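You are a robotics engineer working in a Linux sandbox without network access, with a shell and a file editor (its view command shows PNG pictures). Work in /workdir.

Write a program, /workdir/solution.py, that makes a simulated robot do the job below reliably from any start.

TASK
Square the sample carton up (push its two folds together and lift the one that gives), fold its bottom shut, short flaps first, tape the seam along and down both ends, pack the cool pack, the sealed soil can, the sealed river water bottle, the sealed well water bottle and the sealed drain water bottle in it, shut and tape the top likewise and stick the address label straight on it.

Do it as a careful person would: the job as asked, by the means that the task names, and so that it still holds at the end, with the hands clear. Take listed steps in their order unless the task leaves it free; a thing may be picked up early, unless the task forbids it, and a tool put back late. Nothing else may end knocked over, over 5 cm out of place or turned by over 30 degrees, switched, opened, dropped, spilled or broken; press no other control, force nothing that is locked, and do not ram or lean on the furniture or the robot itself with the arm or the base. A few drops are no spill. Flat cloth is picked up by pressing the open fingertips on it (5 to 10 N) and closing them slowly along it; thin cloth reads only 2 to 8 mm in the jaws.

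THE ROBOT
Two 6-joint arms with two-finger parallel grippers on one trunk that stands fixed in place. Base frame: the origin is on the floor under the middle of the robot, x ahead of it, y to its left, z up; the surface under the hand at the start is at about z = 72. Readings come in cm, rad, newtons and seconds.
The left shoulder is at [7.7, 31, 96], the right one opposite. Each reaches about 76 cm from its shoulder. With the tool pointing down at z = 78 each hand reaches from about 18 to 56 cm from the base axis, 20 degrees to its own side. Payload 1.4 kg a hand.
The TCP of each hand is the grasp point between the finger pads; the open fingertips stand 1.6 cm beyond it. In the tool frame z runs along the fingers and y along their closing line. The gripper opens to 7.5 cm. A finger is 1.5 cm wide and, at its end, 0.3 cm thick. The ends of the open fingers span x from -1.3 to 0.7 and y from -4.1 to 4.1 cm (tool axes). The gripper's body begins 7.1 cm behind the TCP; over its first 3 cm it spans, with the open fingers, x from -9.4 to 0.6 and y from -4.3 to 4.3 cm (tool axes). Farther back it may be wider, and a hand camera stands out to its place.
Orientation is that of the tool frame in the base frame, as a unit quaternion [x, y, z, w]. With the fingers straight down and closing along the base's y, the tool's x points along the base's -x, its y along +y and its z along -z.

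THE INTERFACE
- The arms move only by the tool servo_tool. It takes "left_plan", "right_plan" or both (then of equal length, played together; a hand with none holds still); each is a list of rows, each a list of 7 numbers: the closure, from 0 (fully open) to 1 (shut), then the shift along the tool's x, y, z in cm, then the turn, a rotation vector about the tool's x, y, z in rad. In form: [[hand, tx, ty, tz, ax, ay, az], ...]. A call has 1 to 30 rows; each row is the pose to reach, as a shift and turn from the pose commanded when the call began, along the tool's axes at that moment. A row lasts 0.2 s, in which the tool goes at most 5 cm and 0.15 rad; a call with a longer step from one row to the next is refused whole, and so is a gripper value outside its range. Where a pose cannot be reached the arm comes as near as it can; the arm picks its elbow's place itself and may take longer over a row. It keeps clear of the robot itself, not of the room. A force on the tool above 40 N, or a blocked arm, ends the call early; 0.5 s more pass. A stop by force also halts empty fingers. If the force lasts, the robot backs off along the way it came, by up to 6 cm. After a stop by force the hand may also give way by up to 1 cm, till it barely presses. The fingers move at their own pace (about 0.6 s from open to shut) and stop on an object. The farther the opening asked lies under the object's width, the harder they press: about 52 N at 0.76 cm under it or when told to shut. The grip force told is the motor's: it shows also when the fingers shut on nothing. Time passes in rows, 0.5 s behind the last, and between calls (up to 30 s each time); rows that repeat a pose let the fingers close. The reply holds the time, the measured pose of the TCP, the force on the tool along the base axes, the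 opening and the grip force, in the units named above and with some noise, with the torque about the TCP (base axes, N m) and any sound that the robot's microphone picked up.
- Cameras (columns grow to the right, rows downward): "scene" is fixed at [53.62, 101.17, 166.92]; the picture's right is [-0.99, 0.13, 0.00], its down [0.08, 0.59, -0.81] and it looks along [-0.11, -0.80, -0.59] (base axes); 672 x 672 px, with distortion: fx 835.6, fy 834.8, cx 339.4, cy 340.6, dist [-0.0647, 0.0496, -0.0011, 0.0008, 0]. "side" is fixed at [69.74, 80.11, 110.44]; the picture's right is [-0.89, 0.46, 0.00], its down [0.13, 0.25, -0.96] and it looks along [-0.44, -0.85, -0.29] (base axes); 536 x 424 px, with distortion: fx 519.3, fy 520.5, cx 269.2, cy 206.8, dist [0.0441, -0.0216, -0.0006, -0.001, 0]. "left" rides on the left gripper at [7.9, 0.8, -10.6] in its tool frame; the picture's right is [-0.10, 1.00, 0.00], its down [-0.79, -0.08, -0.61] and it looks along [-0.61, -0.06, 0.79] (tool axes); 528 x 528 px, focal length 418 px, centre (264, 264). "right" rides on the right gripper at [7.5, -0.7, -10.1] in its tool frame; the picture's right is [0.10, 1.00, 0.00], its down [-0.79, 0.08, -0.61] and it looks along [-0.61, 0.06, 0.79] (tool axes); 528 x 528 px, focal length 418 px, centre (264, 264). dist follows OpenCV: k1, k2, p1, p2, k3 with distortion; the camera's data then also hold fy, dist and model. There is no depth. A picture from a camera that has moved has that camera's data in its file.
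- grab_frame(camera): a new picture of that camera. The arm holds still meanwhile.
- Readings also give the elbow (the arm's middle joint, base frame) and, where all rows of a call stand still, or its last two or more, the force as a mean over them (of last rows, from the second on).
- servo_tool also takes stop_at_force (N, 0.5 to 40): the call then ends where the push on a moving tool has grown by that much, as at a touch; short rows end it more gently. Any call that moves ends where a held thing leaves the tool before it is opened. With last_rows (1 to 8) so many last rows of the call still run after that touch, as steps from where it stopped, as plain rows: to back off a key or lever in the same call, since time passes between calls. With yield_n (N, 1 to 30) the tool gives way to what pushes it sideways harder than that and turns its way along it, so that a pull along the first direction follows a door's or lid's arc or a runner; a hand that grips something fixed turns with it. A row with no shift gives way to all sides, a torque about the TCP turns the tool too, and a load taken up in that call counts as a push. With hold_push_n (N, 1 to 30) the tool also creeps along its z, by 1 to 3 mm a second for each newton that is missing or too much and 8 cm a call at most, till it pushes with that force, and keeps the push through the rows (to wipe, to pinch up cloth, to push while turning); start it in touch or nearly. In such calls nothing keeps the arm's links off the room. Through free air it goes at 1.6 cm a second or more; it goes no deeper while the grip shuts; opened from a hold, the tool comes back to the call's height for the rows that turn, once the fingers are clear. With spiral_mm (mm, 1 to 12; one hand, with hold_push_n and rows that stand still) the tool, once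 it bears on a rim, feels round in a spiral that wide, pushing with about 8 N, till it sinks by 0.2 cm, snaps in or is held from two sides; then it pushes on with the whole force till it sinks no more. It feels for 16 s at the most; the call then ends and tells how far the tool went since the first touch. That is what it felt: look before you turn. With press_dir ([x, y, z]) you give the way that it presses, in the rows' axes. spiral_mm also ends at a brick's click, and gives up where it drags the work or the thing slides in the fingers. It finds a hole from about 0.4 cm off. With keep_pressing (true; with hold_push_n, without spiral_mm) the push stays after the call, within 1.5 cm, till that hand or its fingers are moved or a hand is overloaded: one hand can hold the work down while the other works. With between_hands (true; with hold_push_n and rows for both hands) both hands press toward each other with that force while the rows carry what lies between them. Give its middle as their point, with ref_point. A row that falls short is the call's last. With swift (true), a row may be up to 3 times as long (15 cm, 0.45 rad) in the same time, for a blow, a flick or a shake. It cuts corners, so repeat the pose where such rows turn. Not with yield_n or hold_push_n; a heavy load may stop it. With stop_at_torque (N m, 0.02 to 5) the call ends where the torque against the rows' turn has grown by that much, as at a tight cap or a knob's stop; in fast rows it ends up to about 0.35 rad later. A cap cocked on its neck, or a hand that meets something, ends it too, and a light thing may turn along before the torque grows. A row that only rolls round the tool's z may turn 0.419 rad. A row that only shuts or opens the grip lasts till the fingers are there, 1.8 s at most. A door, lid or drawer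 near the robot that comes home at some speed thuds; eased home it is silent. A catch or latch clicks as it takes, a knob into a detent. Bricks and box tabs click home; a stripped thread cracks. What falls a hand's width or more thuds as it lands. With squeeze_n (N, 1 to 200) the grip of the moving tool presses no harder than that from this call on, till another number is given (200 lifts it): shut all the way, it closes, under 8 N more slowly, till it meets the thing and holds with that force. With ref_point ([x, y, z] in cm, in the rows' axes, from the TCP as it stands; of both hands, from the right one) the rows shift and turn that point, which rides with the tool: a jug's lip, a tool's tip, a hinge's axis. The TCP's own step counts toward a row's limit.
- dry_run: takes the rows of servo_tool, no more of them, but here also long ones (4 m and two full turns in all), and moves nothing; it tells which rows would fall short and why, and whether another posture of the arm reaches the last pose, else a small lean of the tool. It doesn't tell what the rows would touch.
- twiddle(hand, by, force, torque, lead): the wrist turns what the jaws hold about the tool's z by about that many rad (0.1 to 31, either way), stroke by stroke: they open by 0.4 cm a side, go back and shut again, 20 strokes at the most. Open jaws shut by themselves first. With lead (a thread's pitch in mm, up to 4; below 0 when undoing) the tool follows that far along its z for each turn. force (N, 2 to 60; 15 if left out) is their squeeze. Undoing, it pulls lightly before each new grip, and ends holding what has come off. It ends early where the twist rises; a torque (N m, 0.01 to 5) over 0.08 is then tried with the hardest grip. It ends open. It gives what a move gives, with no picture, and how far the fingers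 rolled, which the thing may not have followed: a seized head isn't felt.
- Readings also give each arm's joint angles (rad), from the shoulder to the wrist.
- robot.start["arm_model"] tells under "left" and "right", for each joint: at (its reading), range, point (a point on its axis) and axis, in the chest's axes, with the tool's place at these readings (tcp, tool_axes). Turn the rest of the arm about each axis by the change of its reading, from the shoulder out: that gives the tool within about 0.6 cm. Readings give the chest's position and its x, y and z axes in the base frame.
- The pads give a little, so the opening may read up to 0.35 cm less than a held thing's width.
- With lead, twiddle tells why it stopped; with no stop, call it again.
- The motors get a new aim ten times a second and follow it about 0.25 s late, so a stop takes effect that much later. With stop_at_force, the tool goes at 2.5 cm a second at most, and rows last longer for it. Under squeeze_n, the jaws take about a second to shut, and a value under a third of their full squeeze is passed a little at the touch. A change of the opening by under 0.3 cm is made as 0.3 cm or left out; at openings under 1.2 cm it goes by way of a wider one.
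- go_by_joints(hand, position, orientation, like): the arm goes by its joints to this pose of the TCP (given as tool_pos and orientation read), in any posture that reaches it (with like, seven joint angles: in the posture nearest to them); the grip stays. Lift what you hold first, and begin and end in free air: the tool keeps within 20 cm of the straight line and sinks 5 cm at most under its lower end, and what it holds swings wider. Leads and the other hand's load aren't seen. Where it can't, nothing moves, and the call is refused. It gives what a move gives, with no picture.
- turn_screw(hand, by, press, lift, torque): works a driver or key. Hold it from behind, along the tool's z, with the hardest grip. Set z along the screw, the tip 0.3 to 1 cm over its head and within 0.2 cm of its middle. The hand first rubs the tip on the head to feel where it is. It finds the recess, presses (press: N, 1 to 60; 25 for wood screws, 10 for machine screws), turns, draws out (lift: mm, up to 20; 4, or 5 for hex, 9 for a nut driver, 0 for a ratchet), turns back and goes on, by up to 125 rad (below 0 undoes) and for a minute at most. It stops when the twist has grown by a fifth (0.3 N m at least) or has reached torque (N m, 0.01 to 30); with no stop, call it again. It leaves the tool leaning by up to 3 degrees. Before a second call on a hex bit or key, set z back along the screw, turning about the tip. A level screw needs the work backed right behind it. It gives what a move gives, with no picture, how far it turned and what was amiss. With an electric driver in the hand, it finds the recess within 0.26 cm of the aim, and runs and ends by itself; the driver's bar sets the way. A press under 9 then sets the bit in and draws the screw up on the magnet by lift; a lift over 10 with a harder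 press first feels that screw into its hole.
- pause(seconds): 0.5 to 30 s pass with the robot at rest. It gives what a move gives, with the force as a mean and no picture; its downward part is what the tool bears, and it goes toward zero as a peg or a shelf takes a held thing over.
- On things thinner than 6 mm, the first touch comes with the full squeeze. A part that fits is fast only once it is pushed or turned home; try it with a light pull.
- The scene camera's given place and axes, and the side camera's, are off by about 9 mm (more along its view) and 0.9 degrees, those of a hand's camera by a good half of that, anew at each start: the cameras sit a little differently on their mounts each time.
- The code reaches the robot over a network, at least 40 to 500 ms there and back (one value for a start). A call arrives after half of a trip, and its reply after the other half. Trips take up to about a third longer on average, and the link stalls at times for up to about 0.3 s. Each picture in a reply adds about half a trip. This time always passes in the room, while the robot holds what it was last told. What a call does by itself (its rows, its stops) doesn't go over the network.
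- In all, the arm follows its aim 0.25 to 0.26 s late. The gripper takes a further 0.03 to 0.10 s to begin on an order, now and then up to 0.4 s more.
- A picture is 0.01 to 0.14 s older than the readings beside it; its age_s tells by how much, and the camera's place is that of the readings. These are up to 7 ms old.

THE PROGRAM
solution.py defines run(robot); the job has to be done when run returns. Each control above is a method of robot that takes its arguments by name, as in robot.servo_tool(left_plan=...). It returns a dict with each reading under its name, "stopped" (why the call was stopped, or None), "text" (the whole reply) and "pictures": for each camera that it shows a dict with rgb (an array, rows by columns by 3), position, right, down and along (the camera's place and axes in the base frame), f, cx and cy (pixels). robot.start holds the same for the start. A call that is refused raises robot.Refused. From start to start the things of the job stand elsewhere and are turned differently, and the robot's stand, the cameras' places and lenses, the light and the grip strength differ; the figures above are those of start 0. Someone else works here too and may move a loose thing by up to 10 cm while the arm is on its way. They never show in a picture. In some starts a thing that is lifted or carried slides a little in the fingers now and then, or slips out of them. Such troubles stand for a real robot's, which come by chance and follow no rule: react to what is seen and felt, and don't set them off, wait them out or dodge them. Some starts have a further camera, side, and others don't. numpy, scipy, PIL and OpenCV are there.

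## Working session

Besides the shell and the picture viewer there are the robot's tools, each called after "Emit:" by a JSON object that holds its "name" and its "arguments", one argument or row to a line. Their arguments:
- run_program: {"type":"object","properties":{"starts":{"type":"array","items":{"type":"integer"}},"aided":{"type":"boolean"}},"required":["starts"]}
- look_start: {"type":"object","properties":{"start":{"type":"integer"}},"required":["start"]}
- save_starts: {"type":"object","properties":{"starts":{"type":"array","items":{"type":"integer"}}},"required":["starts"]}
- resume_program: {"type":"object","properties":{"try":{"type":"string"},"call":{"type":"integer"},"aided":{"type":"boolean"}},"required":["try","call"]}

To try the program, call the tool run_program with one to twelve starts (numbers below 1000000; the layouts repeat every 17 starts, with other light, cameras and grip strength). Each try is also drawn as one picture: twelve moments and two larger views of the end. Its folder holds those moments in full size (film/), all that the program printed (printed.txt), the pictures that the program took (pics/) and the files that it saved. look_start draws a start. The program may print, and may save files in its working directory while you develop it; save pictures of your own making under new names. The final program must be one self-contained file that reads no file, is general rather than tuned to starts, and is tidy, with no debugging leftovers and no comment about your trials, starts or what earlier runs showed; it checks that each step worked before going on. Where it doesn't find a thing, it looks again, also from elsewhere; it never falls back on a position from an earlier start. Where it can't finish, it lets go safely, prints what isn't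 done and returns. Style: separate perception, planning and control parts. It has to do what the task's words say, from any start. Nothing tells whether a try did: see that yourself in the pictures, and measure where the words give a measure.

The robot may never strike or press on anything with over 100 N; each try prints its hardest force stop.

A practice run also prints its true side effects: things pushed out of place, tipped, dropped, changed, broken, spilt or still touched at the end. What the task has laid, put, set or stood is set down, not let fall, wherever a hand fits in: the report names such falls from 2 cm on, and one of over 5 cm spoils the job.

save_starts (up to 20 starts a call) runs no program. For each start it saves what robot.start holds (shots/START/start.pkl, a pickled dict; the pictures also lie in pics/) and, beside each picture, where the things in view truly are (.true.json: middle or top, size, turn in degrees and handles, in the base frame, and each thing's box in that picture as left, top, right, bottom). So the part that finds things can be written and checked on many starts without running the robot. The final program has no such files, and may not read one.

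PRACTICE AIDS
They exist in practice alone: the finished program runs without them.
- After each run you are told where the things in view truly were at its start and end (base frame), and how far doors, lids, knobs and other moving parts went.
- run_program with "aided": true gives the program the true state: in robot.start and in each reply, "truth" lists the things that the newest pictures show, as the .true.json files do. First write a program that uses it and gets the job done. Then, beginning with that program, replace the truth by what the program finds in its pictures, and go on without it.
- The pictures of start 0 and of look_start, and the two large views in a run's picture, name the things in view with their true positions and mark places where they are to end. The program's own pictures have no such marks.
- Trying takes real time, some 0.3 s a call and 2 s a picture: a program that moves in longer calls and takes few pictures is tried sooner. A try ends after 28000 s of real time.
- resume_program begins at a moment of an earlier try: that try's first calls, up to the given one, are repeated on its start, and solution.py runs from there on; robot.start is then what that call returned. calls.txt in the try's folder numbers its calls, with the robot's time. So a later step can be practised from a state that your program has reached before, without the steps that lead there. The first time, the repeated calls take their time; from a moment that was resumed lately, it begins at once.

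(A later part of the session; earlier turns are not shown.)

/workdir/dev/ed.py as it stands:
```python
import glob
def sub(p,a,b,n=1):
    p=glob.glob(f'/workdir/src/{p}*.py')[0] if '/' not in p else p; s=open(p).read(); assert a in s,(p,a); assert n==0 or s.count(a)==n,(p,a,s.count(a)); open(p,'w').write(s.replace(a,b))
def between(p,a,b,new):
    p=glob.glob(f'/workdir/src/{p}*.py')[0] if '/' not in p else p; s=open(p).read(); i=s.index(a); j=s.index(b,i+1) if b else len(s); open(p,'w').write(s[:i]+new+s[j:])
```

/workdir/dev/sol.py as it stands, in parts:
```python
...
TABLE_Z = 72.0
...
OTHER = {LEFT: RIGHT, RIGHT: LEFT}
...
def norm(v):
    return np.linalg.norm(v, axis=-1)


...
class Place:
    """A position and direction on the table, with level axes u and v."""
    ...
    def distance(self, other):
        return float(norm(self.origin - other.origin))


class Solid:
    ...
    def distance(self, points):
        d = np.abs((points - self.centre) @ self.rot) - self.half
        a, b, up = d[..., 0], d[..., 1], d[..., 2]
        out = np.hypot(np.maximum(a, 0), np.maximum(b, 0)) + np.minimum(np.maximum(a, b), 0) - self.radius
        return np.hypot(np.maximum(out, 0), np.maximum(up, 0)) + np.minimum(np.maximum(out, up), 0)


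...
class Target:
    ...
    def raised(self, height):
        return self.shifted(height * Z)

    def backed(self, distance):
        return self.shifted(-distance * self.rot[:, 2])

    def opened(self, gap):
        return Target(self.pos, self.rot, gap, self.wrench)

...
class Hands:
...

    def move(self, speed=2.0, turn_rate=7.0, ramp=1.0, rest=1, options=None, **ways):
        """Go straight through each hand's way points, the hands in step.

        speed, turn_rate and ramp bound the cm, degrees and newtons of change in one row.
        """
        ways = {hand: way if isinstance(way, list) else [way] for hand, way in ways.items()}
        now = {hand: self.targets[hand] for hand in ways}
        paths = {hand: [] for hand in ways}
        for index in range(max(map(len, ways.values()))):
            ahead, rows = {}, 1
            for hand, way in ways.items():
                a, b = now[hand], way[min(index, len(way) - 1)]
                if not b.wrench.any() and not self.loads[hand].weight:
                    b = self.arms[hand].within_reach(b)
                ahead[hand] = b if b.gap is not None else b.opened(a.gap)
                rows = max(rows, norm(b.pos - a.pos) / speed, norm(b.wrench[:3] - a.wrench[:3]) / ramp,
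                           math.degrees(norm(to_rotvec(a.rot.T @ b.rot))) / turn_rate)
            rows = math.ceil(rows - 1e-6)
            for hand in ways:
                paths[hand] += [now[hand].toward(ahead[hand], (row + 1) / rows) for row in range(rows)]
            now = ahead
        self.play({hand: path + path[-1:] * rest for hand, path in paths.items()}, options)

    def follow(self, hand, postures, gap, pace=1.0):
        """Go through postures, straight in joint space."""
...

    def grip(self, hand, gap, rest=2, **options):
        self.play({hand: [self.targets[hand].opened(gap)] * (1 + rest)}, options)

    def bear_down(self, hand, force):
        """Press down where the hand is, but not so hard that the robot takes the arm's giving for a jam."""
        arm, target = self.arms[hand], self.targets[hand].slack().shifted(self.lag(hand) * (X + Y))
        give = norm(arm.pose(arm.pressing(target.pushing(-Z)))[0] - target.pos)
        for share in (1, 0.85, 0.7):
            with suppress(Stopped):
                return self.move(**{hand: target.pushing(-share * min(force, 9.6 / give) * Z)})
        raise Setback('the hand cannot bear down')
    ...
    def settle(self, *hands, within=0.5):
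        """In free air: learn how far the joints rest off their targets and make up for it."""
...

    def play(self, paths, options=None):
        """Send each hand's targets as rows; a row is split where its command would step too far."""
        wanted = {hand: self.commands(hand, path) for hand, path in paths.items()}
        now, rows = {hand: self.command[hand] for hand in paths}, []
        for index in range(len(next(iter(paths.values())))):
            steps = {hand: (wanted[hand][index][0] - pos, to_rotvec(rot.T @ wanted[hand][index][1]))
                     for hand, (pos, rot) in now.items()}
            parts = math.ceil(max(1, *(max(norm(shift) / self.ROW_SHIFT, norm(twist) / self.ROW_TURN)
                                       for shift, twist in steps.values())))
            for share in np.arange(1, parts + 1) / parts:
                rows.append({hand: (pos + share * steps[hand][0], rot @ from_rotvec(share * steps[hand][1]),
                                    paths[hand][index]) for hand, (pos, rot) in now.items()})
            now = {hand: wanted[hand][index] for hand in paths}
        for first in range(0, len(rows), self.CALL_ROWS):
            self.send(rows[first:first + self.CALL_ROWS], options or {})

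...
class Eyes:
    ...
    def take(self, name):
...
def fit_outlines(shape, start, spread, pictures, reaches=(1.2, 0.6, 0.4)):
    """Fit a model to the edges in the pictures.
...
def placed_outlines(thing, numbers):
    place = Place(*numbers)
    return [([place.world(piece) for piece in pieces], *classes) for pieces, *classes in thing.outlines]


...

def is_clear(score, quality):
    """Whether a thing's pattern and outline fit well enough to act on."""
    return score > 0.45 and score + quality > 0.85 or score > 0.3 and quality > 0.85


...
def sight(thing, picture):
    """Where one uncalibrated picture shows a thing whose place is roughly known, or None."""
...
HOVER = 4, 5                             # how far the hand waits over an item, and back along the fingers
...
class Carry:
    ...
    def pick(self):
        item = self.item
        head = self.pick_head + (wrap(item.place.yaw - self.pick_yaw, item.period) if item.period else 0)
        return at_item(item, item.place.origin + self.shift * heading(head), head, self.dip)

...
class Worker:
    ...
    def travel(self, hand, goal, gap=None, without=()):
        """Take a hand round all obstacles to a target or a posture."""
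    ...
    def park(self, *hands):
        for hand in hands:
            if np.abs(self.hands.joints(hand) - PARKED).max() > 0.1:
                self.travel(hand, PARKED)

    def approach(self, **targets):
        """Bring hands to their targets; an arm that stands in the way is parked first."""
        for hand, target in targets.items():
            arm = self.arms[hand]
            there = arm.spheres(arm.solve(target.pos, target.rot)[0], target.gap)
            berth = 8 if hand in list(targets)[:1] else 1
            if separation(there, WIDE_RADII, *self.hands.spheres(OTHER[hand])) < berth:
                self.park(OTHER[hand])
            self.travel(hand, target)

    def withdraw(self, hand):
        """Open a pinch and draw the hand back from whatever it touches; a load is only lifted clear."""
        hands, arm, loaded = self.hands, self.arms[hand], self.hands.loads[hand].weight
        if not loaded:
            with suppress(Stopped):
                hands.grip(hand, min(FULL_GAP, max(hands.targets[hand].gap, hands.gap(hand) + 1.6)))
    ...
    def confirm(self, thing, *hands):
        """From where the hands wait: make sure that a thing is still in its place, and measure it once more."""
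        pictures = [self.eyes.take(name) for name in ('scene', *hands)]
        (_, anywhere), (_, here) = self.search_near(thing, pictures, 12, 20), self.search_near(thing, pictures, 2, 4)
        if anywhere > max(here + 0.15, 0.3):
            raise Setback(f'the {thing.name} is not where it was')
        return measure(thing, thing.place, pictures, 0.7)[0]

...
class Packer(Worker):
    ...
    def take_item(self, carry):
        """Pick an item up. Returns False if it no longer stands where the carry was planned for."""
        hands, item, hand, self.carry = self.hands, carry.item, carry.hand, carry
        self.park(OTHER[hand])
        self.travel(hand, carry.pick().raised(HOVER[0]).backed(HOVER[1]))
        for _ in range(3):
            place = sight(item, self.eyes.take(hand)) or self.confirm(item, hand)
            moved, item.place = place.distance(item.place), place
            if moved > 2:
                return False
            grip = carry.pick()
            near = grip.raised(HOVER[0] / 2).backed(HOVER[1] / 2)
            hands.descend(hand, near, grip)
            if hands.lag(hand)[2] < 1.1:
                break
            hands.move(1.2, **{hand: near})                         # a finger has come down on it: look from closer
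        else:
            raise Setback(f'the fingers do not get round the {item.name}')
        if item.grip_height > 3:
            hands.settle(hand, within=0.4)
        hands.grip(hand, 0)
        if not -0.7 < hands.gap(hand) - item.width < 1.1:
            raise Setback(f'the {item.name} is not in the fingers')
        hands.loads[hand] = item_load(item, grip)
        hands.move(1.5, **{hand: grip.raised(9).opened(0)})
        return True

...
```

```bash
cd /workdir/dev; python3 - <<'EOF'
from ed import *
sub('c_',"def move(self, speed=2.0, turn_rate=7.0, ramp=1.0, rest=1, options=None, **ways):","def move(self, speed=2.0, turn_rate=7.0, ramp=1.0, rest=1, **ways):")
sub('c_',"for hand, path in paths.items()}, options)\n\n    def follow","for hand, path in paths.items()})\n\n    def follow")
sub('c_','''    def grip(self, hand, gap, rest=2, **options):
        self.play({hand: [self.targets[hand].opened(gap)] * (1 + rest)}, options)
''','''    def grip(self, hand, gap, rest=2, **options):
        self.play({hand: [self.targets[hand].opened(gap)] * (1 + rest)}, **options)

    def grip_gently(self, hand):
        """Close slowly, so that a round thing that is badly caught does not shoot out; then hold firmly."""
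        try:
            self.grip(hand, 0, squeeze_n=7)
        finally:
            self.grip(hand, 0, squeeze_n=200)
''')
sub('c_',"def play(self, paths, options=None):","def play(self, paths, **options):")
sub('c_',"options or {})","options)")
sub('d_','''def is_clear(score, quality):''','''def gauge(thing, place, picture):
    """A small thing's place with its height, as one camera has it: the thing's size tells how far off it is."""
    def shape(numbers):
        return [([piece + numbers[2] * Z for piece in pieces], *classes)
                for pieces, *classes in placed_outlines(thing, (*numbers[:2], place.yaw))]

    numbers, quality = fit_outlines(shape, [*place.origin[:2], 0], [2, 2, 1.5], [picture], (2.0, 1.2, 0.6, 0.4))
    if quality < 0.7 or abs(numbers[2]) > 2:
        return place
    top = numbers + (TABLE_Z + thing.height) * Z
    found = Place(0, 0, place.yaw)
    found.origin = top + 0.02 * (picture.pos - top) - thing.height * Z      # blur makes things look a little small
    return found


def is_clear(score, quality):''')
sub('k_','''        self.park(OTHER[hand])
        self.travel(hand, carry.pick().raised(HOVER[0]).backed(HOVER[1]))
        for _ in range(3):
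            place = sight(item, self.eyes.take(hand)) or self.confirm(item, hand)
            moved, item.place = place.distance(item.place), place
            if moved > 2:
                return False
''','''        by_cap = item.grip_height > 3
        glancing = by_cap and carry.dip < 70
        self.park(OTHER[hand])
        self.travel(hand, carry.pick().raised(HOVER[0]).backed(HOVER[1]))
        for _ in range(3):
            picture = self.eyes.take(hand)
            place = sight(item, picture) or self.confirm(item, hand)
            place = gauge(item, place, picture) if glancing else place
            moved, item.place = norm((place.origin - item.place.origin)[:2]), place
            if moved > 2:
                return False
''')
sub('k_','''        if item.grip_height > 3:
            hands.settle(hand, within=0.4)
        hands.grip(hand, 0)
''','''        if by_cap:
            hands.settle(hand, within=0.4)
        if glancing:
            hands.grip_gently(hand)
        else:
            hands.grip(hand, 0)
''')
EOF
./build; grep -n "def play\|def send\|def grip\|options" devrun.py | head; cat todo.py | head -40; cat ../runs/143_start114/state/index.txt
```

```text
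5:np.set_printoptions(precision=1,suppress=True,linewidth=200)
21:def send(s,rows,opt):
from devrun import *
STOP=None
def things(j): print('   off',*[f'{t.name[:5]}{off(t)}' for t in j.world.things() if isinstance(t,Thing) and norm(np.nan_to_num(off(t))*[1,1,.2])>1.3])
_step,_fb,_find,_let=Job.take_step,Worker.find_box,Worker.find,Job.let_go
def take_step(j,name,step):
    S.watch=2<=j.steps_done<=11 and j.steps_done!=8; t=time.process_time()
    ok=_step(j,name,step)
    if j.steps_done==1 and ok: print('F',j.flat_place.moved(8).numbers,'W',j.work.numbers,'gun',j.world.gun.place.numbers,j.world.gun_home.numbers)
    if j.steps_done in (6,11) and ok: ends(j)
    if j.steps_done==12: print(j.hold)
    if j.steps_done==13: snap(); print(S.truth['address label'],j.world.carton.numbers)
    things(j); j.steps_done+=ok; checkpoint(f'{j.steps_done} {name} {"" if ok else "FAILED"} cpu={time.process_time()-t:.0f}'); j.steps_done-=ok
    if j.steps_done+1==STOP: raise Done
    return ok
def ends(j):
    b=j.world.carton; out=[]
    for hand,s in ((RIGHT,1),(LEFT,-1)):
        arm=j.arms[hand]; c=b.place.at(s*END_U,0,b.top-4); n=s*b.place.u
        q,seen,eyes=sample_views(arm,j.eyes.mount(hand),c[None],(18,30),j.world.solids(),j.hands.spheres(OTHER[hand]),3000)
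        x,y,_=np.moveaxis(image_points(arm,j.eyes.mount(hand),q,c[None]),-1,0)
        sc=unit(eyes-c)@n-3*((abs(x[:,0])>.4)|(y[:,0]<-.4)|(y[:,0]>-.1))
        j.travel(hand,q[sc.argmax()],FULL_GAP); p=j.eyes.take(hand); rgb=S.reply['pictures'][hand]['rgb']; j.park(hand)
        vv,hh=np.meshgrid(np.arange(-9,9,.05),np.arange(1,-11,-.05)); P=b.place.world(np.dstack([0*vv+s*END_U,s*vv,b.top+hh]))
        px=p.project(P); px=(px[0] if isinstance(px,tuple) else px).astype(np.float32)
        im=cv2.remap(np.ascontiguousarray(rgb[...,::-1]),px[...,0],px[...,1],cv2.INTER_LINEAR)
        for d in range(0,11): cv2.line(im,(0,20+20*d),(25 if d%5==0 else 12,20+20*d),(0,255,255),1)
        out.append(im)
    cv2.imwrite(f'ends{j.steps_done+1}.png',np.hstack(out))
def find_box(j,*a,**k):
    try: return _fb(j,*a,**k)
    finally:
        try: boxerr()
        except Exception as e: print('   box ?',e)
def find(j,t,*a,**k):
    try: return _find(j,t,*a,**k)
    finally: print('   find',t.name,t.place.numbers,'err',off(t),S.score)
_ic,_lb=sol.is_clear,sol.locate_box
def is_clear(*a): S.score=np.round(a,2).tolist(); return _ic(*a)
def locate_box(*a,**k): r=_lb(*a,**k); S.score=round(float(r[1]),2); return r
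sol.is_clear,sol.locate_box=is_clear,locate_box
43 5.6450000000000005 35.46 51.64 112.84 37.0 -50.07 113.55 -0.291 0.89 0.136 0.322 0.241 0.901 -0.097 0.348
114 15.525 35.35 51.25 112.43 37.86 -50.35 113.5 -0.306 0.889 0.135 0.313 0.225 0.902 -0.106 0.352
154 20.68 31.42 22.24 114.69 39.29 -20.37 93.31 0.845 0.436 0.234 0.201 0.13 0.925 0.289 0.208
168 22.61 35.35 51.72 112.53 31.26 -13.87 111.94 -0.311 0.887 0.136 0.314 0.765 -0.595 0.112 -0.222
223 28.57 29.81 5.33 91.37 33.32 -18.07 116.71 0.353 0.834 -0.153 0.396 0.668 0.57 0.437 -0.192
252 32.19 27.46 2.34 95.09 28.62 -18.36 118.9 0.151 0.815 -0.452 0.33 0.644 0.597 0.466 -0.108
427 55.11 35.02 51.74 112.57 37.92 -50.59 113.85 -0.312 0.886 0.139 0.313 0.224 0.9 -0.11 0.358
461 59.525 34.89 51.71 113.09 26.82 -4.45 111.73 -0.31 0.884 0.14 0.32 0.891 -0.125 0.435 -0.03
710 86.095 35.67 31.33 95.89 27.38 18.91 104.81 0.343 0.931 0.119 0.029 0.292 0.896 0.334 -0.027
763 91.92999999999999 34.94 51.42 112.61 38.09 -50.49 113.53 -0.311 0.886 0.134 0.318 0.223 0.903 -0.102 0.352
```

Emit:
{"name": "resume_program", "arguments": {
  "try": "143_start114",
  "call": 461,
  "aided": true
}}

```text
start 114: the program ran to its end; ended at 2350 s after 489 calls; force stops 0; side effects: none; picture: runs/144_start114/film.png
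truly, at the start (base frame, cm): sample carton middle [40.5, -7.4, 72.2], turned -156.0 degrees; cool pack middle [53.7, 4.9, 73.2], turned -45.0 degrees; sample carton inside top [38.7, -3.3, 80.3], turned -156.0 degrees; sealed soil can middle [57.4, 33.5, 73.6], turned 19.0 degrees; sealed river water bottle middle [62.1, 23.0, 75.8], turned -84.0 degrees; sealed well water bottle middle [43.4, 17.2, 75.8], turned 102.0 degrees; sealed drain water bottle middle [66.7, 16.1, 75.8], turned -12.0 degrees; address label middle [69.5, 0.9, 79.5], turned -128.0 degrees; sample carton back wall middle [25.9, -13.9, 73.1], turned to 178.0 degrees (shut 90.0, open 0.0); sample carton back top flap middle [29.5, -22.2, 73.1], turned to 0.0 degrees (shut 90.0, open 0.0); sample carton back bottom flap middle [22.2, -5.5, 73.1], turned to 0.0 degrees (shut 90.0, open 0.0); sample carton left wall middle [43.7, -6.0, 72.8], turned to 2.0 degrees (shut 90.0, open 0.0); sample carton front top flap middle [44.2, -15.8, 72.2], turned to 0.0 degrees (shut 90.0, open 0.0); sample carton right bottom flap middle [19.1, -7.3, 72.5], turned to -0.0 degrees (shut 90.0, open 0.0); sample carton front bottom flap middle [36.8, 0.9, 72.2], turned to 0.0 degrees (shut 90.0, open 0.0); sample carton left top flap middle [47.2, -14.0, 72.8], turned to 0.0 degrees (shut 90.0, open 0.0)
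truly, at the end (base frame, cm): sample carton middle [47.9, -3.9, 77.2], turned -55.0 degrees; cool pack middle [41.1, -7.3, 73.9], turned 128.0 degrees; sample carton inside top [41.3, -8.7, 72.8], turned -55.0 degrees; sealed soil can middle [41.5, -8.7, 76.7], turned 47.0 degrees; sealed river water bottle middle [35.5, -1.2, 76.5], turned -3.0 degrees; sealed well water bottle middle [46.2, -16.7, 76.5], turned 5.0 degrees; sealed drain water bottle middle [36.6, -12.0, 76.1], turned 161.0 degrees; address label middle [44.0, -6.4, 82.5], turned -145.0 degrees; carton leaflet middle [39.2, -49.5, 85.3], turned -135.0 degrees
truly, parts that move: sample carton back wall turns from 90 (shut) to 0 (open) degrees: 178 at the start, 61.1 to 178 on the way, 90.2 at the end; sample carton back top flap turns from 90 (shut) to 0 (open) degrees: 0 at the start, -1.5 to 90.3 on the way, 89.8 at the end; sample carton back bottom flap turns from 90 (shut) to 0 (open) degrees: 0 at the start, -5.7 to 90.3 on the way, 90 at the end; sample carton left wall turns from 90 (shut) to 0 (open) degrees: 2 at the start, 2 to 118.9 on the way, 89.8 at the end; sample carton front top flap turns from 90 (shut) to 0 (open) degrees: 0 at the start, -38.7 to 90.3 on the way, 90.2 at the end; sample carton right bottom flap turns from 90 (shut) to 0 (open) degrees: -0 at the start, -2.2 to 117.7 on the way, 89.7 at the end; sample carton front bottom flap turns from 90 (shut) to 0 (open) degrees: 0 at the start, -17.2 to 90.3 on the way, 90 at the end; sample carton left top flap turns from 90 (shut) to 0 (open) degrees: 0 at the start, 0 to 106.3 on the way, 89.9 at the end
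```

Emit:
{"name": "resume_program", "arguments": {
  "try": "143_start109",
  "call": 546,
  "aided": true
}}

```text
start 109: the program ran to its end; ended at 1801 s after 209 calls; force stops 0; side effects: none; picture: runs/145_start109/film.png
truly, at the start (base frame, cm): sample carton middle [36.3, 14.1, 72.2], turned -70.0 degrees; cool pack middle [31.0, 35.9, 73.2], turned -28.0 degrees; sample carton inside top [32.1, 12.6, 80.3], turned -70.0 degrees; sealed soil can middle [43.6, 46.7, 73.6], turned -84.0 degrees; sealed river water bottle middle [56.0, 19.3, 75.8], turned 133.0 degrees; sealed well water bottle middle [48.2, 33.5, 75.8], turned 167.0 degrees; sealed drain water bottle middle [55.4, 54.7, 75.8], turned 44.0 degrees; address label middle [58.8, 42.0, 79.5], turned -82.0 degrees; sample carton back bottom flap middle [33.1, -4.0, 73.1], turned to 0.0 degrees (shut 90.0, open 0.0); sample carton front bottom flap middle [27.7, 11.0, 72.2], turned to 0.0 degrees (shut 90.0, open 0.0); sample carton left bottom flap middle [26.9, 14.5, 72.8], turned to 0.0 degrees (shut 90.0, open 0.0); sample carton right bottom flap middle [34.6, -7.2, 72.5], turned to -0.0 degrees (shut 90.0, open 0.0); sample carton back wall middle [41.7, -1.0, 73.1], turned to 178.0 degrees (shut 90.0, open 0.0); sample carton left wall middle [35.2, 17.4, 72.8], turned to 2.0 degrees (shut 90.0, open 0.0); sample carton right wall middle [42.9, -4.3, 72.5], turned to 2.0 degrees (shut 90.0, open 0.0); sample carton back top flap middle [50.3, 2.1, 73.1], turned to 0.0 degrees (shut 90.0, open 0.0)
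truly, at the end (base frame, cm): sample carton middle [45.0, -2.4, 77.2], turned -54.0 degrees; cool pack middle [37.8, -7.1, 73.9], turned 127.0 degrees; sample carton inside top [38.3, -7.2, 72.8], turned -54.0 degrees; sealed soil can middle [37.9, -8.2, 76.7], turned 121.0 degrees; sealed river water bottle middle [32.4, -0.5, 76.5], turned -122.0 degrees; sealed well water bottle middle [42.3, -16.1, 76.5], turned 130.0 degrees; sealed drain water bottle middle [34.0, -10.9, 76.1], turned -14.0 degrees; address label middle [41.1, -4.5, 82.5], turned -143.0 degrees; collection vial middle [32.8, -63.5, 77.3], turned -90.0 degrees; collection vial middle [32.8, -67.5, 77.3], turned -90.0 degrees; collection vial middle [32.8, -71.5, 77.3], turned -90.0 degrees; collection vial middle [32.8, -75.5, 77.3], turned -90.0 degrees
truly, parts that move: sample carton back bottom flap turns from 90 (shut) to 0 (open) degrees: 0 at the start, -5.8 to 90.3 on the way, 90 at the end; sample carton front bottom flap turns from 90 (shut) to 0 (open) degrees: 0 at the start, -4.8 to 90.3 on the way, 90 at the end; sample carton left bottom flap turns from 90 (shut) to 0 (open) degrees: 0 at the start, 0 to 137.4 on the way, 89.7 at the end; sample carton right bottom flap turns from 90 (shut) to 0 (open) degrees: -0 at the start, -0.8 to 110.9 on the way, 89.7 at the end; sample carton back wall turns from 90 (shut) to 0 (open) degrees: 178 at the start, 63.8 to 178 on the way, 90.2 at the end; sample carton left wall turns from 90 (shut) to 0 (open) degrees: 2 at the start, 2 to 116.2 on the way, 89.8 at the end; sample carton right wall turns from 90 (shut) to 0 (open) degrees: 2 at the start, 2 to 116.2 on the way, 89.8 at the end; sample carton back top flap turns from 90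 (shut) to 0 (open) degrees: 0 at the start, 0 to 90.3 on the way, 89.8 at the end
```

```bash
cd /workdir; for r in 144_start114 145_start109; do echo $r; grep -n "Setback\|Trying\|checkpoint\|^carry\|packed\|STOP" runs/$r/log.txt | cut -c1-150; done; grep -A12 "^carry river water bottle left 48" runs/144_start114/log.txt | cut -c1-120 | head -16; grep "roller -[89]\|roller -1" runs/145_start109/log.txt | cut -c1-120 | head -9; python3 -c "
import cv2,numpy as np
cv2.imwrite('tmp/z.png',np.vstack([cv2.imread('runs/%s/ends12.png'%r) for r in ('144_start114','145_start109')]))"
```

```text
144_start114
6:carry cool pack right 64 0.0 20 [ 34. -28.  72.] 320 1.1 False
20:carry cool pack right 90 0.0 320 [40.7 -7.  72.9] 128.82653057567737 1.5 True
33:carry soil can left 110 0.0 120 [28.  8. 72.] 80 1.0 False
50:carry soil can right 90 0.0 60 [40.4 -7.3 75.2] 128.82653057567737 1.1 True
68:carry river water bottle left 48 0.0 0 [36. 12. 72.] 300 2.0 False
85:carry river water bottle right 100 0.0 160 [34.3 -0.4 72.7] -51.17346942432264 2.0 True
100:carry well water bottle left 48 0.0 0 [36. 12. 72.] 300 2.2 False
119:carry well water bottle right 100 0.0 160 [ 45.9 -14.7  72.7] 128.82653057567737 2.4 True
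136:carry drain water bottle left 48 0.0 0 [34. 12. 72.] 300 1.5 False
153:carry drain water bottle right 90 0.0 160 [ 35.8 -11.   72.7] 38.82653057567736 1.6 True
175:== checkpoint 662 9 pack the samples  cpu=18 t=1661
237:== checkpoint 703 10 fold the short top flaps  cpu=2 t=1749
267:#726 finish_long:3125 L 37,1,85 e0.5,3.5,-0.8 a33 g0.0 F0,0,-4 STOP stopped in row 8 (left hand): the held thing left the tool; the commanded pose
269:Setback while trying to fold the long top flaps: stopped in row 8 (left hand): the held thing left the tool; the commanded pose is now the measure
299:== checkpoint 756 11 fold the long top flaps  cpu=2 t=1873
383:== checkpoint 848 12 tape the top  cpu=4 t=2113
408:== checkpoint 880 13 take the label  cpu=1 t=2174
436:== checkpoint 912 14 stick the label on  cpu=1 t=2265
459:== checkpoint 941 15 put the tape gun back  cpu=10 t=2334
467:The carton is packed, taped and labelled.
468:== checkpoint 950 end t=2350
145_start109
23:Setback while trying to tape the top: a long flap does not shut
121:== checkpoint 672 12 tape the top  cpu=5 t=1607
132:== checkpoint 686 13 take the label  cpu=1 t=1629
160:== checkpoint 718 14 stick the label on  cpu=1 t=1718
183:== checkpoint 745 15 put the tape gun back  cpu=4 t=1785
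192:The carton is packed, taped and labelled.
193:== checkpoint 755 end t=1801
carry river water bottle left 48 0.0 0 [36. 12. 72.] 300 2.0 False
#541 park:2509 R 37,-51,111 e0.0,0.2,-0.4 a0 g7.5 
#542 take_item:2738 L 59,21,86 e-0.2,-0.3,-0.0 a0 g4.8 
#546 descend:817 L 62,21,78 e0.0,0.1,0.2 a0 g4.8 
#547 descend:819 L 62,21,77 e0.3,0.0,0.4 a1 g4.8 
#548 take_item:2755 L 62,21,77 e-0.1,0.1,0.0 a0 g4.8 
#549 grip_gently:786 L 62,21,77 e-0.2,0.1,-0.3 a1 g3.6 
#550 grip_gently:788 L 62,21,77 e0.5,0.0,0.3 a1 g2.9 
#551 take_item:2763 L 62,21,86 e-0.2,0.2,-0.9 a1 g2.9 
#552 set_item:2772 L 36,12,87 e-0.1,0.1,-0.1 a0 g2.9 
#553 set_item:2773 L 36,12,79 e-0.3,-0.2,-0.1 a0 g2.9 
#554 set_item:2779 L 36,12,77 e0.0,-0.3,0.3 a1 g2.9 
#555 set_item:2784 L 36,12,78 e-0.2,-0.3,-0.1 a1 g2.9 
#640 roll:3288 R 25,12,93 e0.1,-0.3,-0.4 a2 g2.2 F0,0,-8 | roller -9.3,0.2,0.7  heard: rip
#641 roll:3288 R 24,12,93 e0.1,-0.2,-0.2 a1 g2.2 F0,0,-6 | roller -10.5,0.4,0.7 
#642 roll:3288 R 24,13,93 e-0.4,0.5,-0.8 a6 g2.2 F0,0,-6 | roller -13.2,0.5,-1.7 
#643 roll:3288 R 23,13,91 e-0.1,0.2,-0.7 a1 g2.2 | roller -13.6,0.1,-3.3 
#644 roll:3288 R 24,13,91 e-0.1,-0.2,-0.3 a1 g2.2 F4,-5,0 | roller -12.8,-0.4,-2.7  heard: rip
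#645 roll:3288 R 24,13,91 e-0.2,-0.2,-0.2 a0 g2.2 F4,-5,0 | roller -12.7,-0.1,-2.6 
#646 roll:3288 R 25,12,92 e-0.0,0.0,-0.1 a1 g2.2 F4,-5,0 | roller -12.7,0.3,-3.6 
#647 roll:3288 R 25,11,92 e0.0,0.1,-0.1 a1 g2.2 F4,-5,0 | roller -12.7,0.1,-4.7  heard: rip
#648 roll:3288 R 25,11,91 e0.0,0.1,0.2 a0 g2.2 F4,-5,0 | roller -12.7,0.1,-5.0 
```

View /workdir/tmp/z.png

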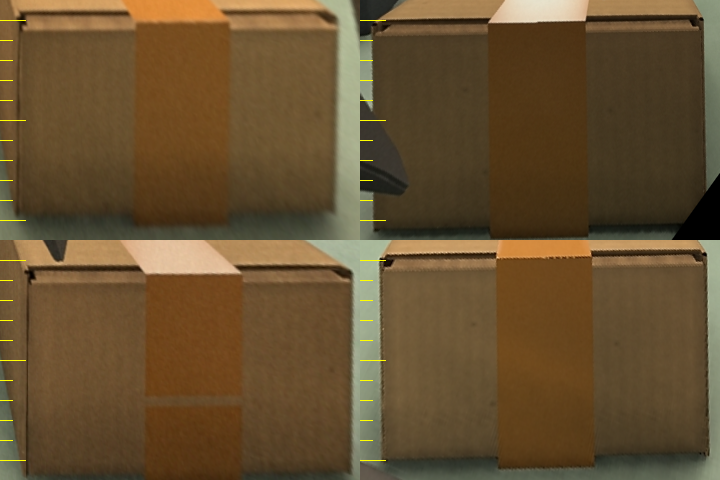

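```bash
cd /workdir; grep -B3 -A1 "grip_gently:788" runs/144_start114/log.txt | cut -c1-120; grep -A3 "^54[89] " runs/144_start114/calls.txt; sed -n 1,26p runs/145_start109/log.txt | cut -c1-140; sed -n 245,272p runs/144_start114/log.txt | cut -c1-140
```

```text
#547 descend:819 L 62,21,77 e0.3,0.0,0.4 a1 g4.8 
#548 take_item:2755 L 62,21,77 e-0.1,0.1,0.0 a0 g4.8 
#549 grip_gently:786 L 62,21,77 e-0.2,0.1,-0.3 a1 g3.6 
#550 grip_gently:788 L 62,21,77 e0.5,0.0,0.3 a1 g2.9 
#551 take_item:2763 L 62,21,86 e-0.2,0.2,-0.9 a1 g2.9 
--
#586 descend:819 L 65,30,77 e0.5,-0.2,0.5 a1 g4.8 
#587 take_item:2755 L 65,30,77 e-0.1,0.0,-0.1 a1 g4.8 
#588 grip_gently:786 L 65,30,77 e-0.1,0.1,-0.2 a1 g3.6 
#589 grip_gently:788 L 65,30,77 e0.6,0.1,0.3 a1 g2.9 
#590 take_item:2763 L 65,30,86 e-0.2,0.3,-1.2 a1 g2.9 
--
#626 descend:819 L 67,14,77 e0.2,-0.0,0.6 a0 g4.8 
#627 take_item:2755 L 67,14,77 e-0.0,0.2,-0.0 a0 g4.8 
#628 grip_gently:786 L 67,14,77 e0.1,0.3,-0.0 a1 g3.3 
#629 grip_gently:788 L 67,14,77 e0.5,0.3,0.3 a1 g2.9 
#630 take_item:2763 L 67,14,86 e0.1,0.4,-1.3 a1 g2.9 
548 1390.5 s servo_tool
549 1393.0 s servo_tool
550 1394.4 s servo_tool
551 1396.7 s servo_tool
552 1400.9 s servo_tool
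resume (np.float64(0.03201562118716398), '/workdir/runs/143_start109/state/546.pkl', 546)
#548 approach:2519 L 33,-0,82 e0.2,-0.1,0.2 a1 g0.0 
   T [47.4, -10.7, 77.2] yaw -63 tilt 90 | Bb=90 Bt=25 Bw=90 Fb=90 Ft=27 Lb=90 Lt=84 Lw=90
#549 approach:2519 R 47,-28,82 e0.3,-0.1,0.4 a1 g0.0 
   T [47.4, -10.7, 77.2] yaw -63 tilt 90 | Rb=90 Rt=84 Rw=90
#550 approach:2519 R 47,-28,82 e-0.2,-0.0,-0.2 a1 g0.0 
#551 centre_box:3477 L 35,-3,80 e0.1,0.1,-0.1 a0 g0.0 | R 46,-25,80 e-0.3,-0.1,-0.6 a1 g0.0 
#552 centre_box:3478 L 35,-3,80 e0.2,-0.1,0.1 a0 g0.0 F2,-4,0 | R 46,-25,80 e-0.3,-0.1,-0.5 a1 g0.0 F-2,4,0 
#553 centre_box:3482 L 34,-1,80 e0.0,0.3,-0.5 a1 g0.0 F2,-3,0 | R 46,-23,80 e-0.3,0.4,-0.3 a1 g0.0 F-3,6,0 
   T [46.8, -7.6, 77.3] yaw -60 tilt 90 |
#554 centre_box:3483 L 32,2,82 e0.2,0.0,-0.1 a0 g0.0 | R 48,-26,82 e-0.2,0.0,-0.2 a1 g0.0 
#556 look_at:2565 R 22,-19,107 e0.0,0.0,-0.1 a1 g7.5 
   box  [ 39.8 -11.3 -58.1  88.7  88.   29.   88.5  24.8] err [ 0.1  0.5  1.9 -1.8  nan  3.   4.4 -0.6] 0.73
#559 look_at:2565 R 37,-40,98 e-0.0,0.1,-0.0 a0 g7.5 
   find tape gun [ 45.5 -36.3  39.2] err [0.7 0.7 0.2] [0.86, 0.51]
#561 park:2509 L 37,51,111 e-0.0,0.1,0.1 a0 g0.0 
#562 approach:2519 L 41,-5,95 e-0.1,-0.1,0.1 a0 g5.6 
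#563 approach:2519 R 36,-18,94 e-0.1,0.2,-0.3 a0 g0.0 
#564 approach:2519 R 36,-17,93 e0.0,0.2,-0.0 a0 g0.0 
#568 shut_longs:3173 L 41,-5,90 e0.0,-0.2,0.1 a0 g5.6 | R 36,-17,88 e-0.1,0.2,-0.0 a0 g0.0 
#569 shut_longs:3174 L 36,-6,83 e3.6,0.1,2.0 a8 g5.6 F-0,-0,-7 | R 39,-15,83 e-0.7,0.2,-0.2 a2 g0.0 F0,0,-7 
   T [46.8, -7.6, 77.2] yaw -60 tilt 90 | Bt=90 Ft=58 Lt=90 Rt=90
Setback while trying to tape the top: a long flap does not shut
#571 let_go:3625 L 36,-6,83 e3.5,0.0,1.8 a8 g5.6 | R 39,-15,83 e-0.0,0.5,0.1 a1 g0.0 
   T [46.8, -7.6, 77.2] yaw -60 tilt 90 | Bt=86
#572 withdraw:2526 R 39,-15,83 e0.0,0.5,0.1 a1 g1.6 
   T [46.9, 0.1, 77.2] yaw -49 tilt 90 | Lt=99 Rt=91
#712 trap_shorts:3141 R 39,-1,82 e0.2,-0.2,-0.7 a1 g0.0 F0,0,-6 
#713 pinch_long:3110 L 25,-1,88 e-0.3,-0.1,-0.1 a0 g4.5 
#714 pinch_long:3111 L 28,-6,88 e-0.2,0.0,-0.0 a0 g4.5 
#715 pinch_long:3112 L 28,-6,88 e0.0,0.1,-0.0 a0 g0.3 
#716 trap_shorts:3144 L 32,-3,86 e-0.4,-0.3,0.1 a1 g0.3 F0,0,-4 
   T [46.5, -0.8, 77.2] yaw -50 tilt 90 | Bt=46 Lt=106 Rt=102
#717 trap_shorts:3145 R 39,-1,95 e-0.1,0.1,-0.4 a1 g0.0 
   T [46.1, -1.0, 77.2] yaw -51 tilt 90 | Bt=48 Lt=86 Rt=88
#718 finish_long:3125 L 33,-2,84 e0.6,-0.1,1.2 a2 g0.3 F0,0,-4 
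   T [47.3, -0.4, 77.2] yaw -48 tilt 86 | Bt=68 Ft=-39 Lt=88
#719 finish_long:3127 L 31,-3,87 e-0.1,-0.1,-0.0 a0 g0.3 
   T [46.8, -0.5, 77.3] yaw -49 tilt 90 | Bt=39 Ft=-17 Lt=84
#720 finish_long:3128 L 31,-3,87 e-0.1,-0.0,-0.1 a0 g2.6 
   T [46.8, -0.5, 77.2] yaw -49 tilt 90 | Bt=32
#721 finish_long:3129 L 27,2,87 e0.0,-0.0,-0.2 a0 g2.6 
#722 park:2509 R 37,-51,111 e-0.0,-0.1,0.2 a0 g0.0 
#723 pinch_long:3110 L 37,9,88 e-0.2,0.1,0.0 a0 g4.5 
#724 pinch_long:3111 L 41,5,88 e0.3,0.5,-0.1 a1 g4.5 
   T [48.2, -2.7, 77.2] yaw -55 tilt 90 | Ft=-15
#725 pinch_long:3112 L 41,5,88 e0.3,0.2,0.1 a1 g0.2 
   T [47.9, -3.6, 77.2] yaw -54 tilt 90 | Ft=-6
#726 finish_long:3125 L 37,1,85 e0.5,3.5,-0.8 a33 g0.0 F0,0,-4 STOP stopped in row 8 (left hand): the held thing left the tool; the commande
   T [48.1, -3.9, 77.2] yaw -55 tilt 90 | Ft=0 Lt=83
Setback while trying to fold the long top flaps: stopped in row 8 (left hand): the held thing left the tool; the commanded pose is now the m
#728 let_go:3625 L 38,5,85 e-0.0,0.1,-0.1 a1 g0.0 | R 37,-51,111 e-0.1,-0.1,0.0 a0 g0.0 
#729 withdraw:2526 R 37,-51,111 e-0.1,-0.2,0.0 a0 g1.6 
#730 withdraw:2526 L 38,5,85 e-0.1,0.1,-0.2 a1 g1.6 
```

```bash
cd /workdir; cat src/m_fold.py; dev/show over_long_flap SHUT_LONG
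```

```text
def hold_force(box):
    """What keeps the flaps shut and the box in its place; a packed box helps with its weight."""
    return 16.0 if box.on_flaps else 12.5


def crease_force(bent):
    """About what the fingertips need to bend a short flap so far from its rest."""
    return min(4.5, 0.16 * bent)


class Folder(Erector):
    """Folding the upper flaps shut, the short ones first."""

    SET = 0.53                           # the share of a fold that a crease keeps
    HALF_SHUT, BEGUN = 44, 16            # from these angles on a short and a long flap count as folded

    def bend(self, hand, steps, holder):
        """Push a flap through (target, way to push, expected force) steps while the other hand holds against it."""
        hands, extra, lift = self.hands, 0.0, 0.5
        for target, push, force in steps:
            upward = Z - push[2] * push                             # along the flap, lest the fingertips slide down it
            force = np.clip(force + extra, 0, 7.5) * push + np.clip(lift, 0, 2) * upward
            hands.move(1.0, ramp=1.5, **{hand: target.pushing(force),
                                         OTHER[hand]: holder.pushing(force * [-0.8, -0.8, 0])})
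            extra, lift = extra - hands.lag(hand) @ push, lift - hands.lag(hand) @ upward
            if norm(hands.lag(hand)) > 3.6:
                raise Setback('the fingers have slid off a short flap')

    def start_left_flap(self):
        """Begin the left short flap out of the pinch; leaning in, it keeps the tube square."""
        hands, box = self.hands, self.world.carton
        holder = pinch_end(box, RIGHT)
        self.bend(LEFT, [(*in_fork(box, angle), crease_force(angle)) for angle in (10, 22, 34, 46, 58, 70)], holder)
        hands.move(1.0, left=leave_fork(box), right=holder)
        box.angles[LEFT_END] = 70 * self.SET

    def back_up(self, hand):
        """Set the fingertips against an end wall."""
        box = self.world.carton
        way = self.way(BACK_WALL[hand], box, work=box.panels())
        self.travel(hand, way[0])
        self.hands.move(1.0, **{hand: way[1]})
        return way

    def fold_short(self, hand, holder):
        """Fold a short flap well beyond shut, so that it stays half shut."""
        hands, box, side = self.hands, self.world.carton, END[hand]
        style = self.style(FOLD_SHORT[hand], box, work=all_but_flap(box, side))
        rest, deepest = box.angles[side], 118 if box.on_flaps else 103

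        def at(angle):
            return on_short_flap(box, hand, angle, *style)

        self.travel(hand, at(rest - 22)[0].raised(8))
        hands.move(**{hand: at(rest - 22)[0]})
        angles = np.linspace(rest + 8, deepest, 2 + int((deepest - rest) / 13))
        self.bend(hand, [(*at(angle), crease_force(angle - rest)) for angle in angles], holder)
        away = [at(angle)[0] for angle in (85, 55)]
        hands.move(1.2, ramp=1.5, **{hand: away + [away[-1].raised(8)], OTHER[hand]: holder})
        box.angles[side] = deepest * self.SET

    def fold_backed(self, hand):
        way = self.back_up(OTHER[hand])
        self.fold_short(hand, way[1])
        self.hands.move(**{OTHER[hand]: way[0]})

    def fold_first_short(self):
        """Square the standing tube, fold its left flap and lead it by the right one to the work place."""
        self.hold_square()
        hands, box = self.hands, self.world.carton
        self.start_left_flap()
        self.fold_short(LEFT, pinch_end(box, RIGHT))
        self.world.carton = box.at(self.work)
        holder = pinch_end(self.world.carton, RIGHT)
        hands.move(0.8, 3, rest=2, right=[pinch_end(box.at(box.place.toward(self.work, 0.5)), RIGHT), holder])
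        hands.grip(RIGHT, 3)
        hands.move(right=holder.opened(3).raised(7))

    def fold_shorts(self):
        """Fold each short flap that still stands."""
        world = self.world
        if world.carton.on_flaps and max(world.carton.angles[side] for side in END.values()) < 22:
            self.fold_first_short()
            self.find_box(6, 8)
        for hand in HANDS * 2:
            if world.carton.angles[END[hand]] < self.HALF_SHUT:
                self.fold_backed(hand)
                self.find_box(4 if world.carton.on_flaps else 1, 10)
        if min(world.carton.angles[side] for side in END.values()) < self.HALF_SHUT:
            raise Setback('a short flap does not stay folded')

    def pinch_long(self, side):
        """Take a long flap by its left end. Returns the hand's target at any angle of that flap."""
        hands, box = self.hands, self.world.carton
        (dip,), rest = self.style(ROLL_LONG[side], box, other=hands.spheres(RIGHT)), box.angles[side]
        outside = on_long_flap(box, side, rest, dip, -3.5).opened(4.5)
        self.travel(LEFT, outside)
        hands.move(1.2, left=on_long_flap(box, side, rest, dip).opened(4.5))
        hands.grip(LEFT, 0)
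        if hands.gap(LEFT) < 0.12:
            raise Setback('a long flap is not in the fingers')

        def at(angle, inward=2.5):
            hinge = np.cross(Z, heading(box.place.yaw + side))
            moment = np.interp(angle - rest, (0, 15, 30), (0.1, 0.33, 0.38)) * hinge
            return on_long_flap(box, side, angle, dip, inward).pushing(-4 * Z, -moment)
        return at

    def finish_long(self, side, at, start):
        """Roll a pinched long flap on from this angle, and let it go."""
        hands, fold = self.hands, long_folds(self.world.carton)[side]
        hands.move(1.0, 4.5, rest=2, left=[at(angle) for angle in np.linspace(start, fold, 4)])
        rest = fold * self.SET
        hands.move(1.0, 5, ramp=1.5, left=at(rest).slack())
        hands.grip(LEFT, 2.6)
        hands.move(1.2, left=at(rest, -4).slack().opened(2.6))
        self.world.carton.angles[side] = rest

    def trap_shorts(self, side):
        """Hold both short flaps down and trap them under a long flap."""
        hands, box = self.hands, self.world.carton
        above, down = self.way(SKI_ON, box, other=swept_by(self.arms[LEFT], self.way(ROLL_LONG[side], box)))
        self.park(LEFT)
        self.travel(RIGHT, above)
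        hands.move(1.0, ramp=1.2, right=[down.raised(5), down.raised(2).pushing(-4 * Z, at=SKI)])
        hands.move(CREEP, rest=2, right=down.pushing(-7.5 * Z, at=SKI))
        force = np.clip(7.5 + 2.5 * hands.lag(RIGHT, SKI)[2], 4, 13)
        hands.move(right=down.pushing(-force * Z, at=SKI))
        box.angles[LEFT_END] = box.angles[RIGHT_END] = 88
        at = self.pinch_long(side)
        hands.move(1.0, 4.5, left=[at(angle) for angle in (15, 30, 48)])
        hands.move(1.2, right=[down.raised(4), above.raised(2)])
        self.finish_long(side, at, 52)

    def fold_longs(self):
        """Fold both long flaps so far that they lean in over the short ones."""
        first, second = long_folds(self.world.carton)
        if self.world.carton.angles[first] < self.BEGUN:
            self.fold_shorts()
            self.trap_shorts(first)
        if self.world.carton.angles[second] < self.BEGUN:
            self.park(RIGHT)
            self.finish_long(second, self.pinch_long(second), 15)
        if min(self.find_box(2, 10).angles[side] for side in (first, second)) < self.BEGUN:
            raise Setback('a long flap does not stay folded')

    def shut_longs(self):
        """Press both long flaps down; then the left hand alone holds them, a finger on each."""
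        hands, box, sides = self.hands, self.world.carton, {LEFT: FAR_SIDE, RIGHT: NEAR_SIDE}
        styles = {hand: self.style(SHUT_LONG[hand], box) for hand in HANDS}

        def on(hand, angle, force=0.0):
            target, push = over_long_flap(box, sides[hand], angle, *styles[hand])
            return target.pushing(force * (push - OUTWARD[hand] * cos(angle) * box.place.u), at=finger(1, target.gap))

        rests = {hand: box.angles[side] for hand, side in sides.items()}
        stops = (0.08, 0.5), (0.38, 3), (0.65, 5.5), (0.84, 6.5), (1, 7)
        self.approach(**{hand: on(hand, max(18, rest - 25)).raised(5) for hand, rest in rests.items()})
        self.confirm_box(*HANDS)
        hands.move(**{hand: on(hand, max(18, rest - 25)) for hand, rest in rests.items()})
        hands.move(0.7 if min(rests.values()) < 70 else CREEP, **{
            hand: [on(hand, rest + share * (89 - rest), force) for share, force in stops]
            for hand, rest in rests.items()})
        if max(norm(hands.lag(hand)) for hand in HANDS) > 2.6:
            raise Setback('a long flap does not shut')
        hands.bear_down(LEFT, hold_force(box))
        hands.move(1.2, right=[on(RIGHT, 90), on(RIGHT, 90).backed(8)])
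        box.angles = dict.fromkeys(SIDES, 90.0)
# f_motions.py
def over_long_flap(box, side, angle, head, dip):
    """A fingertip on a long flap, and the way to push. The hand grows steeper, and so stiffer, as the flap sinks.
    On the far flap the hand is open and rolled, so that its other finger comes down on the near flap last.
    """
    along, gap, roll = (6, 5.6, np.interp(angle, (50, 90), (-45, 0))) if side == FAR_SIDE else (3, 0, 0)
    point, push = box.on_flap(side, angle, 5.9, along, 0.4)
    rot = box.place.aim(head, np.interp(angle, (15, 90), (min(dip, 42), dip)), roll)
    return Target.tip(point, rot, gap, finger(1, gap)), push
```

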